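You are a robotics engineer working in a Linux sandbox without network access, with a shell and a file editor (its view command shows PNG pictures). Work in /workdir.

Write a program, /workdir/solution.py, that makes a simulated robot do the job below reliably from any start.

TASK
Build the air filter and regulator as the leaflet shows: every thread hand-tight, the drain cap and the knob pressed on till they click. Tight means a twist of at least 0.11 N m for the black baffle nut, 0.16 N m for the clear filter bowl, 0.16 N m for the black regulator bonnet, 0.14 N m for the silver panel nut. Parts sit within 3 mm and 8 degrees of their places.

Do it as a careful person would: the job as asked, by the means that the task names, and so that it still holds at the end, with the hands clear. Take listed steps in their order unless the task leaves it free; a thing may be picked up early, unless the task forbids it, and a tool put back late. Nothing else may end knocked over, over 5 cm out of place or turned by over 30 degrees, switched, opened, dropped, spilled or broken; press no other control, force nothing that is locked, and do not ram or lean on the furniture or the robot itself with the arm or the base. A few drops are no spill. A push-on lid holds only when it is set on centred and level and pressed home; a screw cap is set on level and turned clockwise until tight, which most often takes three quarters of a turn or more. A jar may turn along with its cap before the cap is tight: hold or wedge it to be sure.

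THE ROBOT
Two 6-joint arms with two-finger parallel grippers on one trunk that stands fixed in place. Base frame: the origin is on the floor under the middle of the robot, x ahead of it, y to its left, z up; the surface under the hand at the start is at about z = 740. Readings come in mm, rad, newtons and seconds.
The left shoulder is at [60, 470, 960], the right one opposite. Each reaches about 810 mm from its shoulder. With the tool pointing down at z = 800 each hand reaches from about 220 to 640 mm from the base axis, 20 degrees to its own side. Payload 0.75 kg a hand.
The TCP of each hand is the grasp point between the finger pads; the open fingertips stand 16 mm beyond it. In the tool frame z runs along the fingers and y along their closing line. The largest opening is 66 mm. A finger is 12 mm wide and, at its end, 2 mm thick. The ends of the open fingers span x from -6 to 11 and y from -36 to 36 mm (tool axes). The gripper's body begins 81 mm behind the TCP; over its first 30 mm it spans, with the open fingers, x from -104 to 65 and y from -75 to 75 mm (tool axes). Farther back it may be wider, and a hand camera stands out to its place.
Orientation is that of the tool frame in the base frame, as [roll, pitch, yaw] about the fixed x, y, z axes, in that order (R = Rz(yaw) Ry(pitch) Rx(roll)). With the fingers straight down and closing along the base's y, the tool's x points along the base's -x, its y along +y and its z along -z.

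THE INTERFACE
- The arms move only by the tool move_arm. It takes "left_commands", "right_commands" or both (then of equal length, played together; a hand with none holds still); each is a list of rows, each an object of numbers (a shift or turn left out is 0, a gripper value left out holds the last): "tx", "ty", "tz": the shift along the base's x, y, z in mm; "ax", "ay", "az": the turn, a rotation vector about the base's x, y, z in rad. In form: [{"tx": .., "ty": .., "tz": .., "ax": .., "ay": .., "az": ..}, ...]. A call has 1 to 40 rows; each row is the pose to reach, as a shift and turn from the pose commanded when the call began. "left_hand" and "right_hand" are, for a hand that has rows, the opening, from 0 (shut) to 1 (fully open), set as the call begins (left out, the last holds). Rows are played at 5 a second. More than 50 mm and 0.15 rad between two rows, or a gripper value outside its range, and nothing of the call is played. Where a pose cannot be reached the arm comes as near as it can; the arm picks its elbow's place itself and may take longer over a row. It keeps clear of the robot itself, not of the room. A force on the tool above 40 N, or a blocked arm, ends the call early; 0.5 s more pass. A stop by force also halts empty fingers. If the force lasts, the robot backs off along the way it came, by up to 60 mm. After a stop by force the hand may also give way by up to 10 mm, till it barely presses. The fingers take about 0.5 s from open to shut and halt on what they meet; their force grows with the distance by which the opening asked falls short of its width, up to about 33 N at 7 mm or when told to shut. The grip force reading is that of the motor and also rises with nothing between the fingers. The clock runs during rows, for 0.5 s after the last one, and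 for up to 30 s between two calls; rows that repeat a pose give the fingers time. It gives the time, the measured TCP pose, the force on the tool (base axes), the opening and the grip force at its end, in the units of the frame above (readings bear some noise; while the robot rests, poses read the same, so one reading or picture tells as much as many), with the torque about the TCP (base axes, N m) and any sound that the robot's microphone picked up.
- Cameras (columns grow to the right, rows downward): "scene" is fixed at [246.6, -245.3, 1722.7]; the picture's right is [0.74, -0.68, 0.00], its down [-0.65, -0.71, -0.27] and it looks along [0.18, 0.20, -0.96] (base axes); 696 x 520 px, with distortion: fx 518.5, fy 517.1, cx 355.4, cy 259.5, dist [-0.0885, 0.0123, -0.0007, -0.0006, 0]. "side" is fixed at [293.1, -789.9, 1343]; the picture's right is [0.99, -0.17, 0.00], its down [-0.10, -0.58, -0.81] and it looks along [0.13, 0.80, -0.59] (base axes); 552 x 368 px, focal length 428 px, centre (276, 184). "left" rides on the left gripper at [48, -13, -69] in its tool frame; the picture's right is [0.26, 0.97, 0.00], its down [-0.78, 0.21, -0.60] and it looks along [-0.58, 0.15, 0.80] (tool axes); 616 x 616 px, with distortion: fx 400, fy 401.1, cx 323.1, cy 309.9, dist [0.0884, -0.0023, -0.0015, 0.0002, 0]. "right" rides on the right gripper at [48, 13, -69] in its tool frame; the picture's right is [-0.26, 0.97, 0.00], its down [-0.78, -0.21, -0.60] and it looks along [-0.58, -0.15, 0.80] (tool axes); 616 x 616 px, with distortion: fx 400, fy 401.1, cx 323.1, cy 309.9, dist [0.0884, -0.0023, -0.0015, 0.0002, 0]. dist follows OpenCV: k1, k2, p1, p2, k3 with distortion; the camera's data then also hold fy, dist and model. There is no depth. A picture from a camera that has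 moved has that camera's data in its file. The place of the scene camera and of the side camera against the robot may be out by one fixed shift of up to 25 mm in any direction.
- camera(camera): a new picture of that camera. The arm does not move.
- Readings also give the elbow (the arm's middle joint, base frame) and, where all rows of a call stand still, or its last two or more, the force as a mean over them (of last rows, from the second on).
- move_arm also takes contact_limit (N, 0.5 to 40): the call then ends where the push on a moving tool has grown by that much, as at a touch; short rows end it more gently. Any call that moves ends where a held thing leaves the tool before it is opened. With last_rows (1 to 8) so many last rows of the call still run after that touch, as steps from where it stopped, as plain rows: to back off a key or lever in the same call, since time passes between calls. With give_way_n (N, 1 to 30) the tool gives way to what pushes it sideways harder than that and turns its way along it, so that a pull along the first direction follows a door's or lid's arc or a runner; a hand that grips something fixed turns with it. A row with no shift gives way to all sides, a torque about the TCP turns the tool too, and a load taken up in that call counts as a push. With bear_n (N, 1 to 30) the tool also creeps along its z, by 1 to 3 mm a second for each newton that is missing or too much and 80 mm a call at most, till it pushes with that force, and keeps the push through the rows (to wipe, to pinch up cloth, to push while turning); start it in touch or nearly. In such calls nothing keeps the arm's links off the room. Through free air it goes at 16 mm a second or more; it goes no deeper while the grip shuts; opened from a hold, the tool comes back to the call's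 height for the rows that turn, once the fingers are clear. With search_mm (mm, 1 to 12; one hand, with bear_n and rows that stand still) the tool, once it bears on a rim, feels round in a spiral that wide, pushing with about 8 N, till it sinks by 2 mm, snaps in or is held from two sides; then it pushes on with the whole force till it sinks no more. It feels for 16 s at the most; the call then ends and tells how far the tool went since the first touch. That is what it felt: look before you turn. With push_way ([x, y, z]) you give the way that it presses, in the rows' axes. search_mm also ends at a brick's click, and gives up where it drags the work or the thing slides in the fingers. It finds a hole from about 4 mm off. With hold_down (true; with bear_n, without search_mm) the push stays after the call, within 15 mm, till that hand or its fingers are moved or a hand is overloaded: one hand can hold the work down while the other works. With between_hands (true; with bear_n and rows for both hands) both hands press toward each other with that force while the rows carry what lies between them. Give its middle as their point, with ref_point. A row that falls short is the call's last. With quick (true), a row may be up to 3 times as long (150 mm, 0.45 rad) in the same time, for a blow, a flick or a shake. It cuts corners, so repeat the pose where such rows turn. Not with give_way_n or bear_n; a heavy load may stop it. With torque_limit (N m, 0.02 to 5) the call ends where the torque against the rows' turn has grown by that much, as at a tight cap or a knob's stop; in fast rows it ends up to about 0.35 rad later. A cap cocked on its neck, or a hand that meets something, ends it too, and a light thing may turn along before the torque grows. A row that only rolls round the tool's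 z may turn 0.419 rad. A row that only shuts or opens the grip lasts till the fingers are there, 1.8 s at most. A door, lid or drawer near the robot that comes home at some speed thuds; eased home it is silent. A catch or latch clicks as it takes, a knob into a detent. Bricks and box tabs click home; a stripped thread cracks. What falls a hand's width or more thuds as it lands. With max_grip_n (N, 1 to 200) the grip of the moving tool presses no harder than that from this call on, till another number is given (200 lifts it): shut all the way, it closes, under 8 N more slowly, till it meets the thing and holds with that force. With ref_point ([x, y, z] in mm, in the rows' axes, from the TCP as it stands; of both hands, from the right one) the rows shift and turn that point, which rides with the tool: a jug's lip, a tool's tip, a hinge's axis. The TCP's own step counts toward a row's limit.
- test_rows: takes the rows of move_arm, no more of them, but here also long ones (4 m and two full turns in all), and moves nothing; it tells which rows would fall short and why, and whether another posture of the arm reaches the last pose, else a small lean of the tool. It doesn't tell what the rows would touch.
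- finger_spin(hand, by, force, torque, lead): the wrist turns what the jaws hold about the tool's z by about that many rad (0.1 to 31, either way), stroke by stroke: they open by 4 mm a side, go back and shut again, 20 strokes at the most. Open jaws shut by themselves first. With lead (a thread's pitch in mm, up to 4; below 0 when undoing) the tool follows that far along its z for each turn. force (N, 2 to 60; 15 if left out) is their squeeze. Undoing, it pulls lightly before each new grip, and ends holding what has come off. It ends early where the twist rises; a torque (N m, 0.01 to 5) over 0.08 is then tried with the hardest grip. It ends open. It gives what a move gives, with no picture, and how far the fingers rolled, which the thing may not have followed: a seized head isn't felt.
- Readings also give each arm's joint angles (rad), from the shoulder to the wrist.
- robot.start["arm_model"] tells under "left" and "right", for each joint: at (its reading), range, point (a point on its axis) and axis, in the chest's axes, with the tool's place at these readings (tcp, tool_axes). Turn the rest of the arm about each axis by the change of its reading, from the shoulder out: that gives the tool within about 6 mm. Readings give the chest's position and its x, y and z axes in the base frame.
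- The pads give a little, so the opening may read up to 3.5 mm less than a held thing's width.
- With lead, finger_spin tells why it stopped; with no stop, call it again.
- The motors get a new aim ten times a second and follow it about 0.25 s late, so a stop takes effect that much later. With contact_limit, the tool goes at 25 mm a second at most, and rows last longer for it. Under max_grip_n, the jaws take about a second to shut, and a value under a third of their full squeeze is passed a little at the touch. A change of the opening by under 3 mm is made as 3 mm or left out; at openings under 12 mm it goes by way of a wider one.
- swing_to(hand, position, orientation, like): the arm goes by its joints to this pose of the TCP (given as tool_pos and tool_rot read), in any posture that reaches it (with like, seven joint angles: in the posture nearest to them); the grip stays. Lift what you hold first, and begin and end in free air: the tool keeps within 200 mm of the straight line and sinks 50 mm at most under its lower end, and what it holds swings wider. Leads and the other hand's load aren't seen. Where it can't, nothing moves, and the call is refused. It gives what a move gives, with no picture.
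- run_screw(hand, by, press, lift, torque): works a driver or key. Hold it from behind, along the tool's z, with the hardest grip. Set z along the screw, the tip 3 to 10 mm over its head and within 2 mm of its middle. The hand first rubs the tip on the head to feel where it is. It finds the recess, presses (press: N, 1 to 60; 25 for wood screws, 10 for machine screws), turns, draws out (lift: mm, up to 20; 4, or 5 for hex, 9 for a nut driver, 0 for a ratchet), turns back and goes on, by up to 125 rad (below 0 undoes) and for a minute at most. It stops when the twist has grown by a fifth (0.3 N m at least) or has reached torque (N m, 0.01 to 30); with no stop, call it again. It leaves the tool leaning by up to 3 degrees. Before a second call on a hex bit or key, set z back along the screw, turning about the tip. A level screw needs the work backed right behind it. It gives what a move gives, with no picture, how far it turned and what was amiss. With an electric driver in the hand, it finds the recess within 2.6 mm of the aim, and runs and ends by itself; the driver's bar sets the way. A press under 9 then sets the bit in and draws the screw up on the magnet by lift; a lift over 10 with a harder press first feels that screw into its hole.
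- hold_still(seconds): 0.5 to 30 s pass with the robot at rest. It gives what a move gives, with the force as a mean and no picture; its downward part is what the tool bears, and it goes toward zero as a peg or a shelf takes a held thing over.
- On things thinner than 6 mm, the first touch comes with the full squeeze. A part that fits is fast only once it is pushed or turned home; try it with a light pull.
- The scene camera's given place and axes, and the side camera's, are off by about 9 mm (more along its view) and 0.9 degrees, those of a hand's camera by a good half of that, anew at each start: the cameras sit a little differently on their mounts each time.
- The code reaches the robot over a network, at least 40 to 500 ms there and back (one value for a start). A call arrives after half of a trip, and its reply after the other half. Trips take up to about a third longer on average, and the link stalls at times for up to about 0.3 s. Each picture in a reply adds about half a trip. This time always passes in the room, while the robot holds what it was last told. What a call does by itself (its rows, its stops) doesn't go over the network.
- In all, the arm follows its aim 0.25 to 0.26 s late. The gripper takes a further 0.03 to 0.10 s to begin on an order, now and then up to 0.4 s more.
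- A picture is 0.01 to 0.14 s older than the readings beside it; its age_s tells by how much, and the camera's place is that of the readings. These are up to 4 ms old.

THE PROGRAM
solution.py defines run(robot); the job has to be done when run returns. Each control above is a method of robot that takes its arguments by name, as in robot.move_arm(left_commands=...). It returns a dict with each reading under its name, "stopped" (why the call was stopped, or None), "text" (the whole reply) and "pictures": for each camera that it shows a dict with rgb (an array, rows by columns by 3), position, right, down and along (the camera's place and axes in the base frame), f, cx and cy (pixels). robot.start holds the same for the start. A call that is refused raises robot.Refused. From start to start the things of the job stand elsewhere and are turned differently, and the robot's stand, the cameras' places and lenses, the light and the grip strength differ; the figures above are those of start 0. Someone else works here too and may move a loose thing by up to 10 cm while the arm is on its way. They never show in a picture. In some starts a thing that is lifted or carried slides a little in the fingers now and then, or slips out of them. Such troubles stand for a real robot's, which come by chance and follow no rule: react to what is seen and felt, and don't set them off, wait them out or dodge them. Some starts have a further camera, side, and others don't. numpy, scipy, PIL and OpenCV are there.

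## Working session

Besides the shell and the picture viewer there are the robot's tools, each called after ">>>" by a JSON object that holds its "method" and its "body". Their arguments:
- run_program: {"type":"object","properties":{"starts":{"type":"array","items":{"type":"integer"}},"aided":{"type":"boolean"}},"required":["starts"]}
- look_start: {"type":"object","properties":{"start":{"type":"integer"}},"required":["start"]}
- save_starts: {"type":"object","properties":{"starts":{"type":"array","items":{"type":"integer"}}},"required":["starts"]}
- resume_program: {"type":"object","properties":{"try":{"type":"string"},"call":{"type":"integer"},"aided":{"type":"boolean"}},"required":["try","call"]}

Start 0 reads:
time_s: 0.0
left_tool_pos: [276.0, 89.9, 1065.8]
left_tool_rot: [3.129, -0.007, -3.141]
left_ft_force: [0.0, -0.4, 0.2]
left_wrist_torque: [0.04, 0.02, -0.02]
left_grip_width: 66.0
left_grasp_force: 0.2
left_joint angles: [1.054, 0.288, 0.0, 1.168, 0.002, 1.702, 1.052]
left_elbow: [129.9, 345.8, 1231.0]
right_tool_pos: [309.6, -173.0, 1060.7]
right_tool_rot: [-3.131, -0.007, 3.142]
right_ft_force: [-0.5, 0.3, -1.0]
right_wrist_torque: [0.05, -0.01, -0.02]
right_grip_width: 66.0
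right_grasp_force: 0.2
right_joint angles: [0.873, 0.105, 0.0, 1.438, 0.0, 1.611, 0.871]
right_elbow: [118.0, -400.9, 1252.2]
chest position: [-0.0, 0.0, 960.1]
chest axes: [[1.0, 0.0, 0.0], [0.0, 1.0, 0.0], [0.0, 0.0, 1.0]]
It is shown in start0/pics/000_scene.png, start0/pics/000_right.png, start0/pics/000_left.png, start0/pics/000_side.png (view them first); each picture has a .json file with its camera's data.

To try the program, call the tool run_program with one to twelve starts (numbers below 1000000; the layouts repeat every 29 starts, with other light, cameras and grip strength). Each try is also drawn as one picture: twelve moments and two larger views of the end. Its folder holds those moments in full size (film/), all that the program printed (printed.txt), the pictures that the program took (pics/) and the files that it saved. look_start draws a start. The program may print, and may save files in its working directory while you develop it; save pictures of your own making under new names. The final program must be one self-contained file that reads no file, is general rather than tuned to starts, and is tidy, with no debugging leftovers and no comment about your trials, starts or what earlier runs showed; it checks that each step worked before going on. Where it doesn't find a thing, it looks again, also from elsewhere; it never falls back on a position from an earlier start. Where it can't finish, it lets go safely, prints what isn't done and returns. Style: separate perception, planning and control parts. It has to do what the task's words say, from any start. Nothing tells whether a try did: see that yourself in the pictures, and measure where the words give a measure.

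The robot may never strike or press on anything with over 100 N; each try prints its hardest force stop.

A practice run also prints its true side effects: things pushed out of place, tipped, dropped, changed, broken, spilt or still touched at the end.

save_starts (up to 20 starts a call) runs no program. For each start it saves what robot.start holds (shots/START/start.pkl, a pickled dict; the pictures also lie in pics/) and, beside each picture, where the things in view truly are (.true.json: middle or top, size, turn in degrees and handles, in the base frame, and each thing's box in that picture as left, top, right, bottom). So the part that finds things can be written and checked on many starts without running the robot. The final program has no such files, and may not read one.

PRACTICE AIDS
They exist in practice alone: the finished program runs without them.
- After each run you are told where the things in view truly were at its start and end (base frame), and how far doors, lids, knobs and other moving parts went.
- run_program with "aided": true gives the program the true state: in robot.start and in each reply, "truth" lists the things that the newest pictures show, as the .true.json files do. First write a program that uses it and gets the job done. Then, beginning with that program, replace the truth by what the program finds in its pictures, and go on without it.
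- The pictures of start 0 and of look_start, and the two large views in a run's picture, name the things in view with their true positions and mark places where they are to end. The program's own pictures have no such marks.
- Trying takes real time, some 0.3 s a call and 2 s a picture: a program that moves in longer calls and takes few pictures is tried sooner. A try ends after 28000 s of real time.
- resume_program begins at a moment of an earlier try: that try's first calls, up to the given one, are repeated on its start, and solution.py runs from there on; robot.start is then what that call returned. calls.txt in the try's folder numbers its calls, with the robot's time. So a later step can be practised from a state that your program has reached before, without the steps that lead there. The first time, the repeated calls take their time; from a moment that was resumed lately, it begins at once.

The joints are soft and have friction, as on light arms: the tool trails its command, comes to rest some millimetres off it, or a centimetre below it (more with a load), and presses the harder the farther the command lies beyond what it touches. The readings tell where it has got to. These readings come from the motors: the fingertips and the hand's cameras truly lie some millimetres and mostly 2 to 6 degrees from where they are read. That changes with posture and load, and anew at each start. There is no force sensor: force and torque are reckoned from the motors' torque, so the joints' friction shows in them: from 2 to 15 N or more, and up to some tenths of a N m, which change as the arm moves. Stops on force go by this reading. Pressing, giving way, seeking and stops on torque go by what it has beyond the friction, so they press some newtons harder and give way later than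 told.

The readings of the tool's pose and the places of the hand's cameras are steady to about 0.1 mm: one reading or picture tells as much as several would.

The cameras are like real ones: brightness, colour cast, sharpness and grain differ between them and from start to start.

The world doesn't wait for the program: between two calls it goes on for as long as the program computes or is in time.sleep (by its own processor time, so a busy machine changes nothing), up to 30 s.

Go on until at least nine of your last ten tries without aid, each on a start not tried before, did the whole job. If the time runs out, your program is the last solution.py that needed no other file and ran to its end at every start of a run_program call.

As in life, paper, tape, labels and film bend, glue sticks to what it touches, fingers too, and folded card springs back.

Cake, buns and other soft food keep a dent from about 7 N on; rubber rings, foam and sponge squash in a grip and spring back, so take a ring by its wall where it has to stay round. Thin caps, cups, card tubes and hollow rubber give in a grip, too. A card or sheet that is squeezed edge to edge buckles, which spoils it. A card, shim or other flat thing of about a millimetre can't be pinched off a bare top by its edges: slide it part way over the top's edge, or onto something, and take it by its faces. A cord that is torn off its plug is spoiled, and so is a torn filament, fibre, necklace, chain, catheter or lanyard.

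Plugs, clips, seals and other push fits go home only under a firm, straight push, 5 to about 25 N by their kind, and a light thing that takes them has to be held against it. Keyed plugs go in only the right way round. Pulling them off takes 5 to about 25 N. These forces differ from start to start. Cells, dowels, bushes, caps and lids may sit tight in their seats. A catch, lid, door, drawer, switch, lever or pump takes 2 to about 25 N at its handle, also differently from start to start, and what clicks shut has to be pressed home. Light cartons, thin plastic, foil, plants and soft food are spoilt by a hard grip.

```bash
cd /workdir; ls -laR . | head -50; for f in start0/pics/*.json; do echo $f; cat $f; echo; done; nproc; free -g; python3 -c "import cv2, scipy, numpy; print(cv2.__version__, scipy.__version__, numpy.__version__)"; python3 --version
```

```text
.:
total 16
drwxr-xr-x  4 agent agent 4096 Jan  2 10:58 .
drwxr-xr-x 22 root  root  4096 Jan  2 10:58 ..
drwxr-xr-x  2 agent agent 4096 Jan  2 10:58 pics
drwxr-xr-x  3 agent agent 4096 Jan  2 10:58 start0

./pics:
total 8
drwxr-xr-x 2 agent agent 4096 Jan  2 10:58 .
drwxr-xr-x 4 agent agent 4096 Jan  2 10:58 ..

./start0:
total 12
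drwxr-xr-x 3 agent agent 4096 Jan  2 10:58 .
drwxr-xr-x 4 agent agent 4096 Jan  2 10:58 ..
drwxr-xr-x 2 agent agent 4096 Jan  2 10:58 pics

./start0/pics:
total 1872
drwxr-xr-x 2 agent agent   4096 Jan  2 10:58 .
drwxr-xr-x 3 agent agent   4096 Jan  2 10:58 ..
-rw-r--r-- 1 agent agent    274 Jan  1  1970 000_left.json
-rw-r--r-- 1 agent agent 507990 Jan  1  1970 000_left.png
-rw-r--r-- 1 agent agent    276 Jan  1  1970 000_right.json
-rw-r--r-- 1 agent agent 493477 Jan  1  1970 000_right.png
-rw-r--r-- 1 agent agent    277 Jan  1  1970 000_scene.json
-rw-r--r-- 1 agent agent 596353 Jan  1  1970 000_scene.png
-rw-r--r-- 1 agent agent    196 Jan  1  1970 000_side.json
-rw-r--r-- 1 agent agent 286690 Jan  1  1970 000_side.png
start0/pics/000_left.json
{"position": [228.8, 76.6, 1134.8], "right": [-0.2564, 0.9665, 0.0141], "down": [0.7795, 0.1981, 0.5943], "along": [0.5715, 0.1634, -0.8042], "f": 400.0, "cx": 323.1, "cy": 309.9, "fy": 401.1, "dist": [0.0884, -0.0023, -0.0015, 0.0002, 0], "model": "radial", "age_s": 0.029}
start0/pics/000_right.json
{"position": [263.3, -160.7, 1128.4], "right": [0.2546, 0.967, -0.011], "down": [0.7799, -0.1986, 0.5935], "along": [0.5717, -0.1598, -0.8047], "f": 400.0, "cx": 323.1, "cy": 309.9, "fy": 401.1, "dist": [0.0884, -0.0023, -0.0015, 0.0002, 0], "model": "radial", "age_s": 0.045}
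start0/pics/000_scene.json
{"position": [246.6, -245.3, 1722.7], "right": [0.7353, -0.6777, 0.0], "down": [-0.6528, -0.7083, -0.2687], "along": [0.1821, 0.1976, -0.9632], "f": 518.5, "cx": 355.4, "cy": 259.5, "fy": 517.1, "dist": [-0.0885, 0.0123, -0.0007, -0.0006, 0], "model": "radial", "age_s": 0.051}
start0/pics/000_side.json
{"position": [293.1, -789.9, 1343.0], "right": [0.9862, -0.1653, 0.0], "down": [-0.0971, -0.5796, -0.8091], "along": [0.1337, 0.798, -0.5876], "f": 427.6, "cx": 276.0, "cy": 184.0, "age_s": 0.103}
2
               total        used        free      shared  buff/cache   available
Mem:               3           0           3           0           0           3
Swap:              0           0           0
4.12.0 1.16.1 2.3.5
Python 3.13.15
```

View /workdir/start0/pics/000_scene.png

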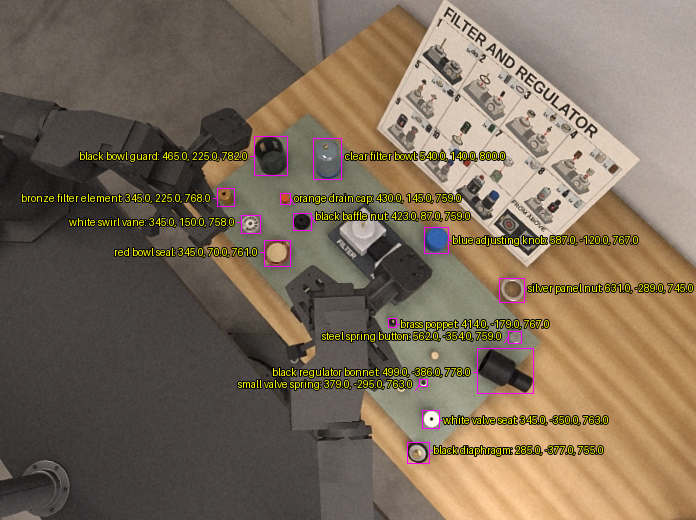

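View /workdir/start0/pics/000_right.png

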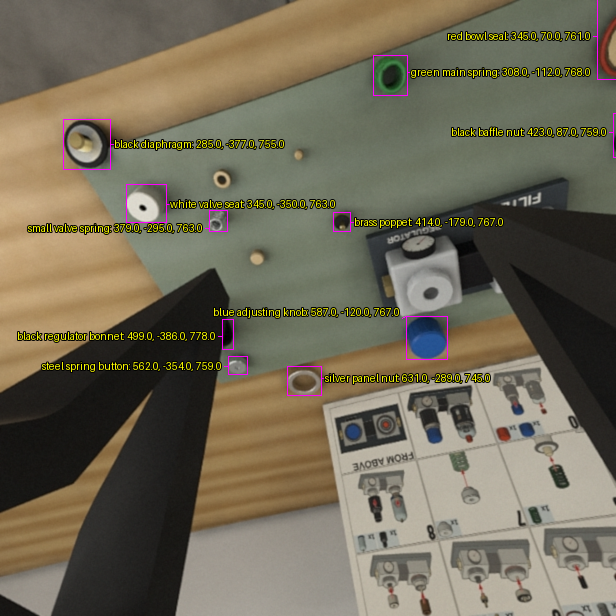

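View /workdir/start0/pics/000_left.png

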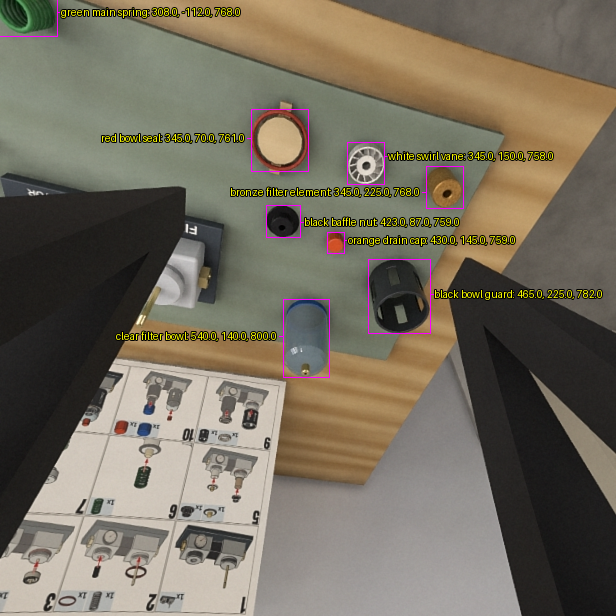

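View /workdir/start0/pics/000_side.png

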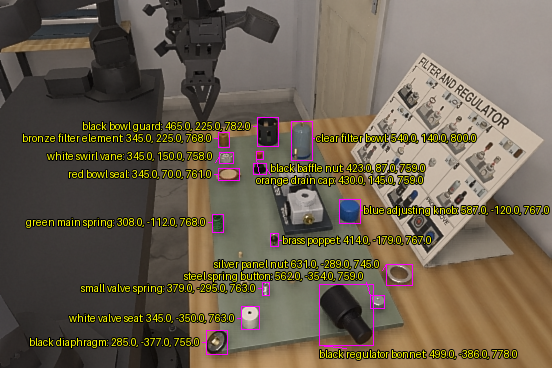

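>>> {"method": "save_starts", "body": {"starts": [0,1,2,3,4,5,6,7,8,9,10,11,12,13,14,15,16,17,18,19]}}

```text
shots/0: start.pkl, pics/000_scene.true.json, pics/000_right.true.json, pics/000_left.true.json, pics/000_side.true.json
shots/1: start.pkl, pics/000_scene.true.json, pics/000_right.true.json, pics/000_left.true.json, pics/000_side.true.json
shots/2: start.pkl, pics/000_scene.true.json, pics/000_right.true.json, pics/000_left.true.json, pics/000_side.true.json
shots/3: start.pkl, pics/000_scene.true.json, pics/000_right.true.json, pics/000_left.true.json, pics/000_side.true.json
shots/4: start.pkl, pics/000_scene.true.json, pics/000_right.true.json, pics/000_left.true.json, pics/000_side.true.json
shots/5: start.pkl, pics/000_scene.true.json, pics/000_right.true.json, pics/000_left.true.json, pics/000_side.true.json
shots/6: start.pkl, pics/000_scene.true.json, pics/000_right.true.json, pics/000_left.true.json, pics/000_side.true.json
shots/7: start.pkl, pics/000_scene.true.json, pics/000_right.true.json, pics/000_left.true.json, pics/000_side.true.json
shots/8: start.pkl, pics/000_scene.true.json, pics/000_right.true.json, pics/000_left.true.json, pics/000_side.true.json
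shots/9: start.pkl, pics/000_scene.true.json, pics/000_right.true.json, pics/000_left.true.json, pics/000_side.true.json
shots/10: start.pkl, pics/000_scene.true.json, pics/000_right.true.json, pics/000_left.true.json, pics/000_side.true.json
shots/11: start.pkl, pics/000_scene.true.json, pics/000_right.true.json, pics/000_left.true.json, pics/000_side.true.json
shots/12: start.pkl, pics/000_scene.true.json, pics/000_right.true.json, pics/000_left.true.json, pics/000_side.true.json
shots/13: start.pkl, pics/000_scene.true.json, pics/000_right.true.json, pics/000_left.true.json, pics/000_side.true.json
shots/14: start.pkl, pics/000_scene.true.json, pics/000_right.true.json, pics/000_left.true.json, pics/000_side.true.json
shots/15: start.pkl, pics/000_scene.true.json, pics/000_right.true.json, pics/000_left.true.json, pics/000_side.true.json
shots/16: start.pkl, pics/000_scene.true.json, pics/000_right.true.json, pics/000_left.true.json, pics/000_side.true.json
shots/17: start.pkl, pics/000_scene.true.json, pics/000_right.true.json, pics/000_left.true.json, pics/000_side.true.json
shots/18: start.pkl, pics/000_scene.true.json, pics/000_right.true.json, pics/000_left.true.json, pics/000_side.true.json
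shots/19: start.pkl, pics/000_scene.true.json, pics/000_right.true.json, pics/000_left.true.json, pics/000_side.true.json
```

>>> {"method": "save_starts", "body": {"starts": [20,21,22,23,24,25,26,27,28,29,30,31,32,33,34,35,36,37,38,39]}}

```text
shots/20: start.pkl, pics/000_scene.true.json, pics/000_right.true.json, pics/000_left.true.json, pics/000_side.true.json
shots/21: start.pkl, pics/000_scene.true.json, pics/000_right.true.json, pics/000_left.true.json, pics/000_side.true.json
shots/22: start.pkl, pics/000_scene.true.json, pics/000_right.true.json, pics/000_left.true.json, pics/000_side.true.json
shots/23: start.pkl, pics/000_scene.true.json, pics/000_right.true.json, pics/000_left.true.json, pics/000_side.true.json
shots/24: start.pkl, pics/000_scene.true.json, pics/000_right.true.json, pics/000_left.true.json, pics/000_side.true.json
shots/25: start.pkl, pics/000_scene.true.json, pics/000_right.true.json, pics/000_left.true.json, pics/000_side.true.json
shots/26: start.pkl, pics/000_scene.true.json, pics/000_right.true.json, pics/000_left.true.json, pics/000_side.true.json
shots/27: start.pkl, pics/000_scene.true.json, pics/000_right.true.json, pics/000_left.true.json, pics/000_side.true.json
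shots/28: start.pkl, pics/000_scene.true.json, pics/000_right.true.json, pics/000_left.true.json, pics/000_side.true.json
shots/29: start.pkl, pics/000_scene.true.json, pics/000_right.true.json, pics/000_left.true.json, pics/000_side.true.json
shots/30: start.pkl, pics/000_scene.true.json, pics/000_right.true.json, pics/000_left.true.json, pics/000_side.true.json
shots/31: start.pkl, pics/000_scene.true.json, pics/000_right.true.json, pics/000_left.true.json, pics/000_side.true.json
shots/32: start.pkl, pics/000_scene.true.json, pics/000_right.true.json, pics/000_left.true.json, pics/000_side.true.json
shots/33: start.pkl, pics/000_scene.true.json, pics/000_right.true.json, pics/000_left.true.json, pics/000_side.true.json
shots/34: start.pkl, pics/000_scene.true.json, pics/000_right.true.json, pics/000_left.true.json, pics/000_side.true.json
shots/35: start.pkl, pics/000_scene.true.json, pics/000_right.true.json, pics/000_left.true.json, pics/000_side.true.json
shots/36: start.pkl, pics/000_scene.true.json, pics/000_right.true.json, pics/000_left.true.json, pics/000_side.true.json
shots/37: start.pkl, pics/000_scene.true.json, pics/000_right.true.json, pics/000_left.true.json, pics/000_side.true.json
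shots/38: start.pkl, pics/000_scene.true.json, pics/000_right.true.json, pics/000_left.true.json, pics/000_side.true.json
shots/39: start.pkl, pics/000_scene.true.json, pics/000_right.true.json, pics/000_left.true.json, pics/000_side.true.json
```

```bash
cd /workdir; ls -R shots/0; cat shots/0/pics/000_scene.true.json; python3 -c "
import pickle
s=pickle.load(open('shots/0/start.pkl','rb'))
for k,v in s.items():
    if k=='pictures':
        for c,p in v.items(): print(c,{a:(b if a!='rgb' else b.shape) for a,b in p.items()})
    else: print(k,':',v)
"
```

```text
shots/0:
pics
start.pkl

shots/0/pics:
000_left.json
000_left.png
000_left.true.json
000_right.json
000_right.png
000_right.true.json
000_scene.json
000_scene.png
000_scene.true.json
000_side.json
000_side.png
000_side.true.json
{"time_s": 0.0, "things": [{"name": "red bowl seal", "centre": [345.0, 70.0, 761.0], "size": [50.0, 50.0, 5.0], "yaw": -90.0, "tilt": 0, "foot_top_z": [759.0, 764.0], "box": [264, 240, 290, 266]}, {"name": "white swirl vane", "centre": [345.0, 150.0, 758.0], "size": [33.0, 31.0, 12.0], "yaw": -90.0, "tilt": 0, "foot_top_z": [752.0, 764.0], "box": [241, 215, 260, 233]}, {"name": "bronze filter element", "centre": [345.0, 225.0, 768.0], "size": [26.0, 25.0, 32.0], "yaw": -90.0, "tilt": 0, "foot_top_z": [752.0, 784.0], "box": [217, 188, 234, 206]}, {"name": "black bowl guard", "centre": [465.0, 225.0, 782.0], "size": [57.0, 57.0, 60.0], "yaw": -90.0, "tilt": 0, "foot_top_z": [752.0, 812.0], "box": [254, 136, 287, 175]}, {"name": "small valve spring", "centre": [379.0, -295.0, 763.0], "size": [13.0, 13.0, 22.0], "yaw": -123.0, "tilt": 0, "foot_top_z": [752.0, 774.0], "box": [419, 379, 427, 386]}, {"name": "brass poppet", "centre": [414.0, -179.0, 767.0], "size": [16.0, 16.0, 30.0], "yaw":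 104.0, "tilt": 0, "foot_top_z": [752.0, 782.0], "box": [388, 318, 396, 327]}, {"name": "white valve seat", "centre": [345.0, -350.0, 763.0], "size": [28.0, 28.0, 23.0], "yaw": -90.0, "tilt": 0, "foot_top_z": [752.0, 775.0], "box": [422, 410, 439, 428]}, {"name": "black diaphragm", "centre": [285.0, -377.0, 755.0], "size": [39.0, 37.0, 15.0], "yaw": -58.0, "tilt": 28, "foot_top_z": [736.0, 774.0], "box": [407, 442, 429, 463]}, {"name": "green main spring", "centre": [308.0, -112.0, 768.0], "size": [22.0, 21.0, 32.0], "yaw": 42.0, "tilt": 0, "foot_top_z": [752.0, 784.0]}, {"name": "steel spring button", "centre": [562.0, -354.0, 759.0], "size": [22.0, 22.0, 15.0], "yaw": 127.0, "tilt": 0, "foot_top_z": [752.0, 767.0], "box": [508, 331, 521, 343]}, {"name": "black baffle nut", "centre": [423.0, 87.0, 759.0], "size": [34.0, 32.0, 15.0], "yaw": -124.0, "tilt": 0, "foot_top_z": [752.0, 767.0], "box": [293, 213, 311, 230]}, {"name": "clear filter bowl", "centre": [540.0, 140.0, 800.0], "size": [50.0, 50.0, 96.0], "yaw": -90.0, "tilt": 0, "foot_top_z": [752.0, 848.0], "box": [313, 138, 341, 179]}, {"name": "orange drain cap", "centre": [430.0, 145.0, 759.0], "size": [18.0, 18.0, 15.0], "yaw": -90.0, "tilt": 0, "foot_top_z": [752.0, 767.0], "box": [280, 193, 290, 204]}, {"name": "black regulator bonnet", "centre": [499.0, -386.0, 778.0], "size": [53.0, 53.0, 89.0], "yaw": -69.0, "tilt": 90, "foot_top_z": [752.0, 805.0], "box": [477, 348, 533, 393]}, {"name": "silver panel nut", "centre": [631.0, -289.0, 745.0], "size": [46.0, 46.0, 10.0], "yaw": -159.0, "tilt": 0, "foot_top_z": [740.0, 750.0], "box": [499, 278, 524, 302]}, {"name": "blue adjusting knob", "centre": [587.0, -120.0, 767.0], "size": [43.0, 43.0, 31.0], "yaw": -140.0, "tilt": 0, "foot_top_z": [752.0, 783.0], "box": [424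, 227, 448, 253]}]}stopped : None
text : time_s: 0.0
left_tool_pos: [276.0, 89.9, 1065.8]
left_tool_rot: [3.129, -0.007, -3.141]
left_ft_force: [0.0, -0.4, 0.2]
left_wrist_torque: [0.04, 0.02, -0.02]
left_grip_width: 66.0
left_grasp_force: 0.2
left_joint angles: [1.054, 0.288, 0.0, 1.168, 0.002, 1.702, 1.052]
left_elbow: [129.9, 345.8, 1231.0]
right_tool_pos: [309.6, -173.0, 1060.7]
right_tool_rot: [-3.131, -0.007, 3.142]
right_ft_force: [-0.5, 0.3, -1.0]
right_wrist_torque: [0.05, -0.01, -0.02]
right_grip_width: 66.0
right_grasp_force: 0.2
right_joint angles: [0.873, 0.105, 0.0, 1.438, 0.0, 1.611, 0.871]
right_elbow: [118.0, -400.9, 1252.2]
chest position: [-0.0, 0.0, 960.1]
chest axes: [[1.0, 0.0, 0.0], [0.0, 1.0, 0.0], [0.0, 0.0, 1.0]]
time_s : 0.0
left_tool_pos : [276.0, 89.9, 1065.8]
left_tool_rot : [3.129, -0.007, -3.141]
left_ft_force : [0.0, -0.4, 0.2]
left_wrist_torque : [0.04, 0.02, -0.02]
left_grip_width : 66.0
left_grasp_force : 0.2
left_joint angles : [1.054, 0.288, 0.0, 1.168, 0.002, 1.702, 1.052]
left_elbow : [129.9, 345.8, 1231.0]
right_tool_pos : [309.6, -173.0, 1060.7]
right_tool_rot : [-3.131, -0.007, 3.142]
right_ft_force : [-0.5, 0.3, -1.0]
right_wrist_torque : [0.05, -0.01, -0.02]
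right_grip_width : 66.0
right_grasp_force : 0.2
right_joint angles : [0.873, 0.105, 0.0, 1.438, 0.0, 1.611, 0.871]
right_elbow : [118.0, -400.9, 1252.2]
chest position : [-0.0, 0.0, 960.1]
chest axes : [[1.0, 0.0, 0.0], [0.0, 1.0, 0.0], [0.0, 0.0, 1.0]]
scene {'position': array([ 246.6, -245.3, 1722.7]), 'right': array([ 0.7353, -0.6777,  0.    ]), 'down': array([-0.6528, -0.7083, -0.2687]), 'along': array([ 0.1821,  0.1976, -0.9632]), 'f': 518.5, 'cx': 355.4, 'cy': 259.5, 'fy': 517.1, 'dist': array([-0.0885,  0.0123, -0.0007, -0.0006,  0.    ]), 'model': 'radial', 'age_s': 0.051, 'rgb': (520, 696, 3)}
right {'position': array([ 263.3, -160.7, 1128.4]), 'right': array([ 0.2546,  0.967 , -0.011 ]), 'down': array([ 0.7799, -0.1986,  0.5935]), 'along': array([ 0.5717, -0.1598, -0.8047]), 'f': 400.0, 'cx': 323.1, 'cy': 309.9, 'fy': 401.1, 'dist': array([ 0.0884, -0.0023, -0.0015,  0.0002,  0.    ]), 'model': 'radial', 'age_s': 0.045, 'rgb': (616, 616, 3)}
left {'position': array([ 228.8,   76.6, 1134.8]), 'right': array([-0.2564,  0.9665,  0.0141]), 'down': array([0.7795, 0.1981, 0.5943]), 'along': array([ 0.5715,  0.1634, -0.8042]), 'f': 400.0, 'cx': 323.1, 'cy': 309.9, 'fy': 401.1, 'dist': array([ 0.0884, -0.0023, -0.0015,  0.0002,  0.    ]), 'model': 'radial', 'age_s': 0.029, 'rgb': (616, 616, 3)}
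side {'position': array([ 293.1, -789.9, 1343. ]), 'right': array([ 0.9862, -0.1653,  0.    ]), 'down': array([-0.0971, -0.5796, -0.8091]), 'along': array([ 0.1337,  0.798 , -0.5876]), 'f': 427.6, 'cx': 276.0, 'cy': 184.0, 'age_s': 0.103, 'rgb': (368, 552, 3)}
arm_model : {'left': {'at': [1.054, 0.28746, 0.0, 1.16728, 0.00105, 1.70187, 1.05331], 'range': [[-3.05433, 3.05433], [-1.81514, 1.22173], [0.0, 0.0], [0.03491, 3.10669], [-3.05433, 3.05433], [-1.8326, 2.19911], [-3.05433, 3.05433]], 'point': [[60.0, 470.0, -48.0], [60.0, 470.0, 0.0], [60.0, 470.0, 0.0], [130.2, 346.4, 270.8], [228.4, 173.7, 294.0], [277.5, 87.3, 305.6], [276.6, 88.7, 200.8]], 'axis': [[0.0, 0.0, -1.0], [0.8694, 0.4941, 0.0], [0.0, 0.0, 0.0], [0.8694, 0.4941, 0.0], [-0.4908, 0.8635, -0.1158], [0.8694, 0.494, -0.001], [0.0082, -0.0125, 0.9999]], 'slides': [False, False, False, False, False, False, False], 'tcp': [275.9, 89.8, 105.8], 'tool_axes': [[-1.0, 0.0, 0.0075], [0.0001, 0.9999, 0.0125], [-0.0075, 0.0125, -0.9999]]}, 'right': {'at': [0.87214, 0.10507, 0.0, 1.4385, -0.00017, 1.61111, 0.87057], 'range': [[-3.05433, 3.05433], [-1.81514, 1.22173], [0.0, 0.0], [0.03491, 3.10669], [-3.05433, 3.05433], [-1.8326, 2.19911], [-3.05433, 3.05433]], 'point': [[60.0, -470.0, -48.1], [60.0, -470.0, 0.0], [60.0, -470.0, 0.0], [118.3, -400.5, 292.1], [246.9, -247.4, 297.5], [311.2, -170.9, 300.2], [310.3, -172.0, 195.5]], 'axis': [[0.0, 0.0, 1.0], [-0.7657, 0.6431, 0.0], [0.0, 0.0, 0.0], [-0.7657, 0.6431, 0.0], [0.6429, 0.7655, 0.0272], [-0.7657, 0.6432, -0.0001], [-0.0084, -0.0101, -0.9999]], 'slides': [False, False, False, False, False, False, False], 'tcp': [309.6, -172.9, 100.5], 'tool_axes': [[-1.0, -0.0007, 0.0076], [-0.0008, 0.9999, -0.0101], [-0.0076, -0.0101, -0.9999]]}}
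```

```bash
cd /workdir; cat > sheet.py <<'E'
import sys, cv2, numpy as np
def sheet(paths, out, cols, scale=1.0, labels=None):
    ims=[]
    for i,p in enumerate(paths):
        im=cv2.imread(p) if isinstance(p,str) else p
        if im is None: continue
        im=cv2.resize(im,None,fx=scale,fy=scale,interpolation=cv2.INTER_AREA if scale<1 else cv2.INTER_CUBIC)
        lab = labels[i] if labels else (p[-30:] if isinstance(p,str) else str(i))
        cv2.putText(im,lab,(3,14),cv2.FONT_HERSHEY_SIMPLEX,0.45,(0,255,255),1)
        ims.append(im)
    h=max(i.shape[0] for i in ims); w=max(i.shape[1] for i in ims)
    rows=(len(ims)+cols-1)//cols
    S=np.zeros((rows*h,cols*w,3),np.uint8)
    for k,im in enumerate(ims):
        r,c=divmod(k,cols); S[r*h:r*h+im.shape[0],c*w:c*w+im.shape[1]]=im
    cv2.imwrite(out,S)
if __name__=='__main__':
    sheet(sys.argv[4:],sys.argv[1],int(sys.argv[2]),float(sys.argv[3]))
E
mkdir -p v; python3 sheet.py v/a.png 3 0.9 shots/{0,1,2,3,4,5}/pics/000_scene.png
python3 - <<'E'
import json,glob
for s in range(40):
    th={}
    for f in glob.glob(f'shots/{s}/pics/*.true.json'):
        for t in json.load(open(f))['things']: th[t['name']]=t
    import pickle
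    st=pickle.load(open(f'shots/{s}/start.pkl','rb'))
    print(s,len(th),list(st['pictures']),[ (n.split()[-1],t['tilt'],t['centre']) for n,t in th.items() if t['tilt']>0], st['left_tool_pos'], st['right_tool_pos'])
E
```

```text
0 16 ['scene', 'right', 'left', 'side'] [('diaphragm', 28, [285.0, -377.0, 755.0]), ('bonnet', 90, [499.0, -386.0, 778.0])] [276.0, 89.9, 1065.8] [309.6, -173.0, 1060.7]
1 16 ['scene', 'right', 'left', 'side'] [('diaphragm', 32, [288.0, -240.0, 757.0]), ('bonnet', 91, [567.0, -356.0, 766.0])] [266.3, 115.9, 1075.8] [325.2, -139.9, 1028.2]
2 16 ['scene', 'right', 'left', 'side'] [('spring', 90, [284.0, -164.0, 746.0]), ('nut', 29, [319.0, 376.0, 755.0]), ('bonnet', 90, [510.0, -253.0, 778.0])] [326.1, 138.5, 1043.2] [273.3, -97.8, 1066.6]
3 16 ['scene', 'right', 'left', 'side'] [('nut', 24, [281.0, -106.0, 754.0]), ('bonnet', 89, [495.0, -457.0, 767.0]), ('nut', 19, [610.0, -184.0, 752.0])] [349.8, 56.7, 1013.3] [344.6, -237.6, 1045.0]
4 16 ['scene', 'right', 'left', 'side'] [('diaphragm', 25, [557.0, 77.0, 755.0]), ('knob', 25, [558.0, -68.0, 763.0])] [319.8, 153.2, 1059.0] [305.4, -179.8, 1105.0]
5 16 ['scene', 'right', 'left', 'side'] [('bonnet', 90, [548.0, -316.0, 778.0])] [337.5, 108.5, 1039.0] [364.0, -205.9, 1051.0]
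6 16 ['scene', 'right', 'left', 'side'] [('poppet', 90, [316.0, -128.0, 748.0]), ('bonnet', 90, [612.0, -260.0, 778.0])] [360.8, 212.5, 1063.2] [333.2, -119.6, 982.0]
7 16 ['scene', 'right', 'left', 'side'] [('diaphragm', 22, [281.0, -18.0, 754.0]), ('bonnet', 90, [588.0, -328.0, 778.0])] [330.5, 127.2, 1026.1] [384.9, -162.5, 982.4]
8 16 ['scene', 'right', 'left', 'side'] [('poppet', 90, [272.0, -314.0, 748.0]), ('bonnet', 90, [540.0, -444.0, 778.0])] [345.3, 76.6, 1015.3] [441.1, -313.4, 1004.2]
9 16 ['scene', 'right', 'left', 'side'] [('button', 180, [636.0, -325.0, 747.0]), ('bonnet', 90, [490.0, -308.0, 778.0])] [338.9, 103.9, 1046.2] [265.3, -117.3, 1081.7]
10 16 ['scene', 'right', 'left', 'side'] [('nut', 25, [331.0, 60.0, 754.0]), ('bonnet', 90, [549.0, -399.0, 778.0])] [350.3, 49.5, 980.0] [384.9, -235.0, 1037.4]
11 16 ['scene', 'right', 'left', 'side'] [('bonnet', 89, [564.0, -359.0, 767.0])] [341.1, 96.2, 1024.9] [316.7, -158.9, 1075.5]
12 16 ['scene', 'right', 'left', 'side'] [('bonnet', 90, [510.0, -336.0, 778.0]), ('knob', 17, [618.0, -245.0, 761.0])] [374.8, 185.9, 982.4] [319.1, -154.2, 1050.7]
13 16 ['scene', 'right', 'left', 'side'] [('spring', 90, [274.0, -301.0, 751.0]), ('bonnet', 90, [502.0, -326.0, 778.0])] [340.9, 97.6, 1043.1] [385.5, -160.7, 981.2]
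14 16 ['scene', 'right', 'left', 'side'] [('nut', 24, [280.0, 6.0, 754.0]), ('bonnet', 90, [575.0, -276.0, 778.0])] [307.8, 175.3, 1068.9] [336.5, -110.2, 982.0]
15 16 ['scene', 'right', 'left', 'side'] [('poppet', 90, [274.0, -197.0, 748.0]), ('nut', 41, [553.0, 322.0, 756.0]), ('bonnet', 90, [499.0, -293.0, 778.0]), ('knob', 19, [615.0, -242.0, 761.0])] [338.7, 101.4, 1034.2] [268.4, -111.0, 1064.4]
16 16 ['scene', 'right', 'left', 'side'] [('spring', 90, [315.0, -65.0, 751.0]), ('nut', 39, [338.0, 75.0, 756.0]), ('bonnet', 91, [688.0, -497.0, 766.0])] [342.7, 90.3, 981.5] [380.7, -258.0, 1069.8]
17 16 ['scene', 'right', 'left', 'side'] [('nut', 22, [329.0, 12.0, 753.0]), ('bonnet', 90, [635.0, -332.0, 778.0])] [336.9, 108.1, 1031.8] [358.0, -216.9, 1035.3]
18 16 ['scene', 'right', 'left', 'side'] [('nut', 23, [279.0, 128.0, 754.0]), ('bonnet', 90, [573.0, -337.0, 778.0])] [337.2, 106.2, 981.7] [318.0, -156.8, 1069.7]
19 16 ['scene', 'right', 'left', 'side'] [('bonnet', 89, [606.0, -5.0, 767.0]), ('knob', 28, [606.0, -131.0, 764.0])] [333.7, 120.3, 1052.6] [260.9, -126.7, 1082.6]
20 16 ['scene', 'right', 'left', 'side'] [('poppet', 90, [362.0, -222.0, 760.0]), ('bonnet', 91, [423.0, -308.0, 778.0])] [339.1, 101.1, 1011.4] [355.5, -220.4, 1039.9]
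21 16 ['scene', 'right', 'left', 'side'] [('spring', 90, [431.0, -380.0, 751.0]), ('bonnet', 90, [554.0, -312.0, 778.0])] [332.3, 123.8, 983.0] [321.3, -148.4, 1005.2]
22 16 ['scene', 'right', 'left', 'side'] [('diaphragm', 31, [287.0, -78.0, 756.0]), ('spring', 90, [272.0, -397.0, 751.0]), ('nut', 30, [605.0, -50.0, 755.0]), ('bonnet', 90, [583.0, -337.0, 778.0])] [335.3, 114.3, 1013.6] [312.2, -167.8, 1072.5]
23 16 ['scene', 'right', 'left', 'side'] [('nut', 35, [603.0, -15.0, 756.0]), ('bonnet', 90, [502.0, -396.0, 778.0])] [332.6, 121.9, 1023.8] [317.2, -157.9, 1061.9]
24 16 ['scene', 'right', 'left', 'side'] [('bonnet', 90, [574.0, -378.0, 778.0]), ('nut', 23, [604.0, -124.0, 754.0])] [283.5, 63.8, 1070.3] [341.4, -241.4, 1070.4]
25 16 ['scene', 'right', 'left', 'side'] [('nut', 40, [339.0, 206.0, 757.0]), ('bonnet', 90, [537.0, -328.0, 778.0])] [377.4, 180.4, 982.5] [357.8, -217.7, 1056.9]
26 16 ['scene', 'right', 'left', 'side'] [('bonnet', 90, [557.0, -394.0, 778.0]), ('nut', 24, [604.0, -88.0, 754.0])] [335.7, 112.6, 1019.5] [312.9, -167.1, 1080.2]
27 16 ['scene', 'right', 'left', 'side'] [('spring', 90, [438.0, -374.0, 751.0]), ('bonnet', 90, [467.0, -392.0, 766.0]), ('nut', 17, [664.0, -178.0, 752.0])] [324.9, 141.9, 1046.9] [314.8, -162.7, 1062.9]
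28 16 ['scene', 'right', 'left', 'side'] [('bonnet', 90, [480.0, -253.0, 778.0]), ('nut', 18, [611.0, 32.0, 752.0])] [314.2, 164.4, 1094.4] [334.6, -116.6, 982.1]
29 16 ['scene', 'right', 'left', 'side'] [('diaphragm', 28, [285.0, -377.0, 755.0]), ('bonnet', 90, [499.0, -386.0, 778.0])] [337.7, 106.8, 981.2] [354.4, -222.3, 1037.2]
30 16 ['scene', 'right', 'left', 'side'] [('diaphragm', 32, [288.0, -239.0, 757.0]), ('bonnet', 91, [567.0, -356.0, 766.0])] [309.0, 173.9, 1070.0] [337.1, -107.3, 982.0]
31 16 ['scene', 'right', 'left', 'side'] [('spring', 90, [284.0, -164.0, 746.0]), ('nut', 29, [319.0, 376.0, 755.0]), ('bonnet', 90, [510.0, -253.0, 778.0])] [373.1, 188.8, 1020.3] [333.1, -119.7, 981.6]
32 16 ['scene', 'right', 'left', 'side'] [('nut', 24, [281.0, -106.0, 754.0]), ('bonnet', 89, [495.0, -457.0, 767.0]), ('nut', 19, [610.0, -184.0, 752.0])] [289.2, 27.6, 1050.6] [349.3, -283.0, 1018.6]
33 16 ['scene', 'right', 'left', 'side'] [('diaphragm', 25, [557.0, 77.0, 755.0]), ('knob', 25, [558.0, -68.0, 763.0])] [323.5, 144.7, 1045.1] [331.6, -123.2, 981.8]
34 16 ['scene', 'right', 'left', 'side'] [('bonnet', 90, [548.0, -316.0, 778.0])] [345.9, 77.2, 981.2] [298.9, -190.3, 1082.9]
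35 16 ['scene', 'right', 'left', 'side'] [('poppet', 90, [316.0, -128.0, 748.0]), ('bonnet', 90, [612.0, -260.0, 778.0])] [325.3, 140.6, 1016.7] [324.8, -141.4, 1056.5]
36 16 ['scene', 'right', 'left', 'side'] [('diaphragm', 22, [281.0, -18.0, 754.0]), ('bonnet', 90, [588.0, -328.0, 778.0])] [325.3, 140.2, 1038.1] [353.2, -224.7, 1035.0]
37 16 ['scene', 'right', 'left', 'side'] [('poppet', 90, [272.0, -314.0, 748.0]), ('bonnet', 90, [540.0, -444.0, 778.0])] [287.2, 39.9, 1039.8] [407.8, -321.3, 1026.1]
38 16 ['scene', 'right', 'left', 'side'] [('button', 180, [636.0, -325.0, 747.0]), ('bonnet', 90, [490.0, -308.0, 778.0])] [333.1, 121.1, 1040.1] [310.0, -170.9, 1089.5]
39 16 ['scene', 'right', 'left', 'side'] [('nut', 25, [331.0, 60.0, 754.0]), ('bonnet', 90, [549.0, -399.0, 778.0])] [343.3, 86.2, 980.7] [390.2, -236.4, 1034.5]
```

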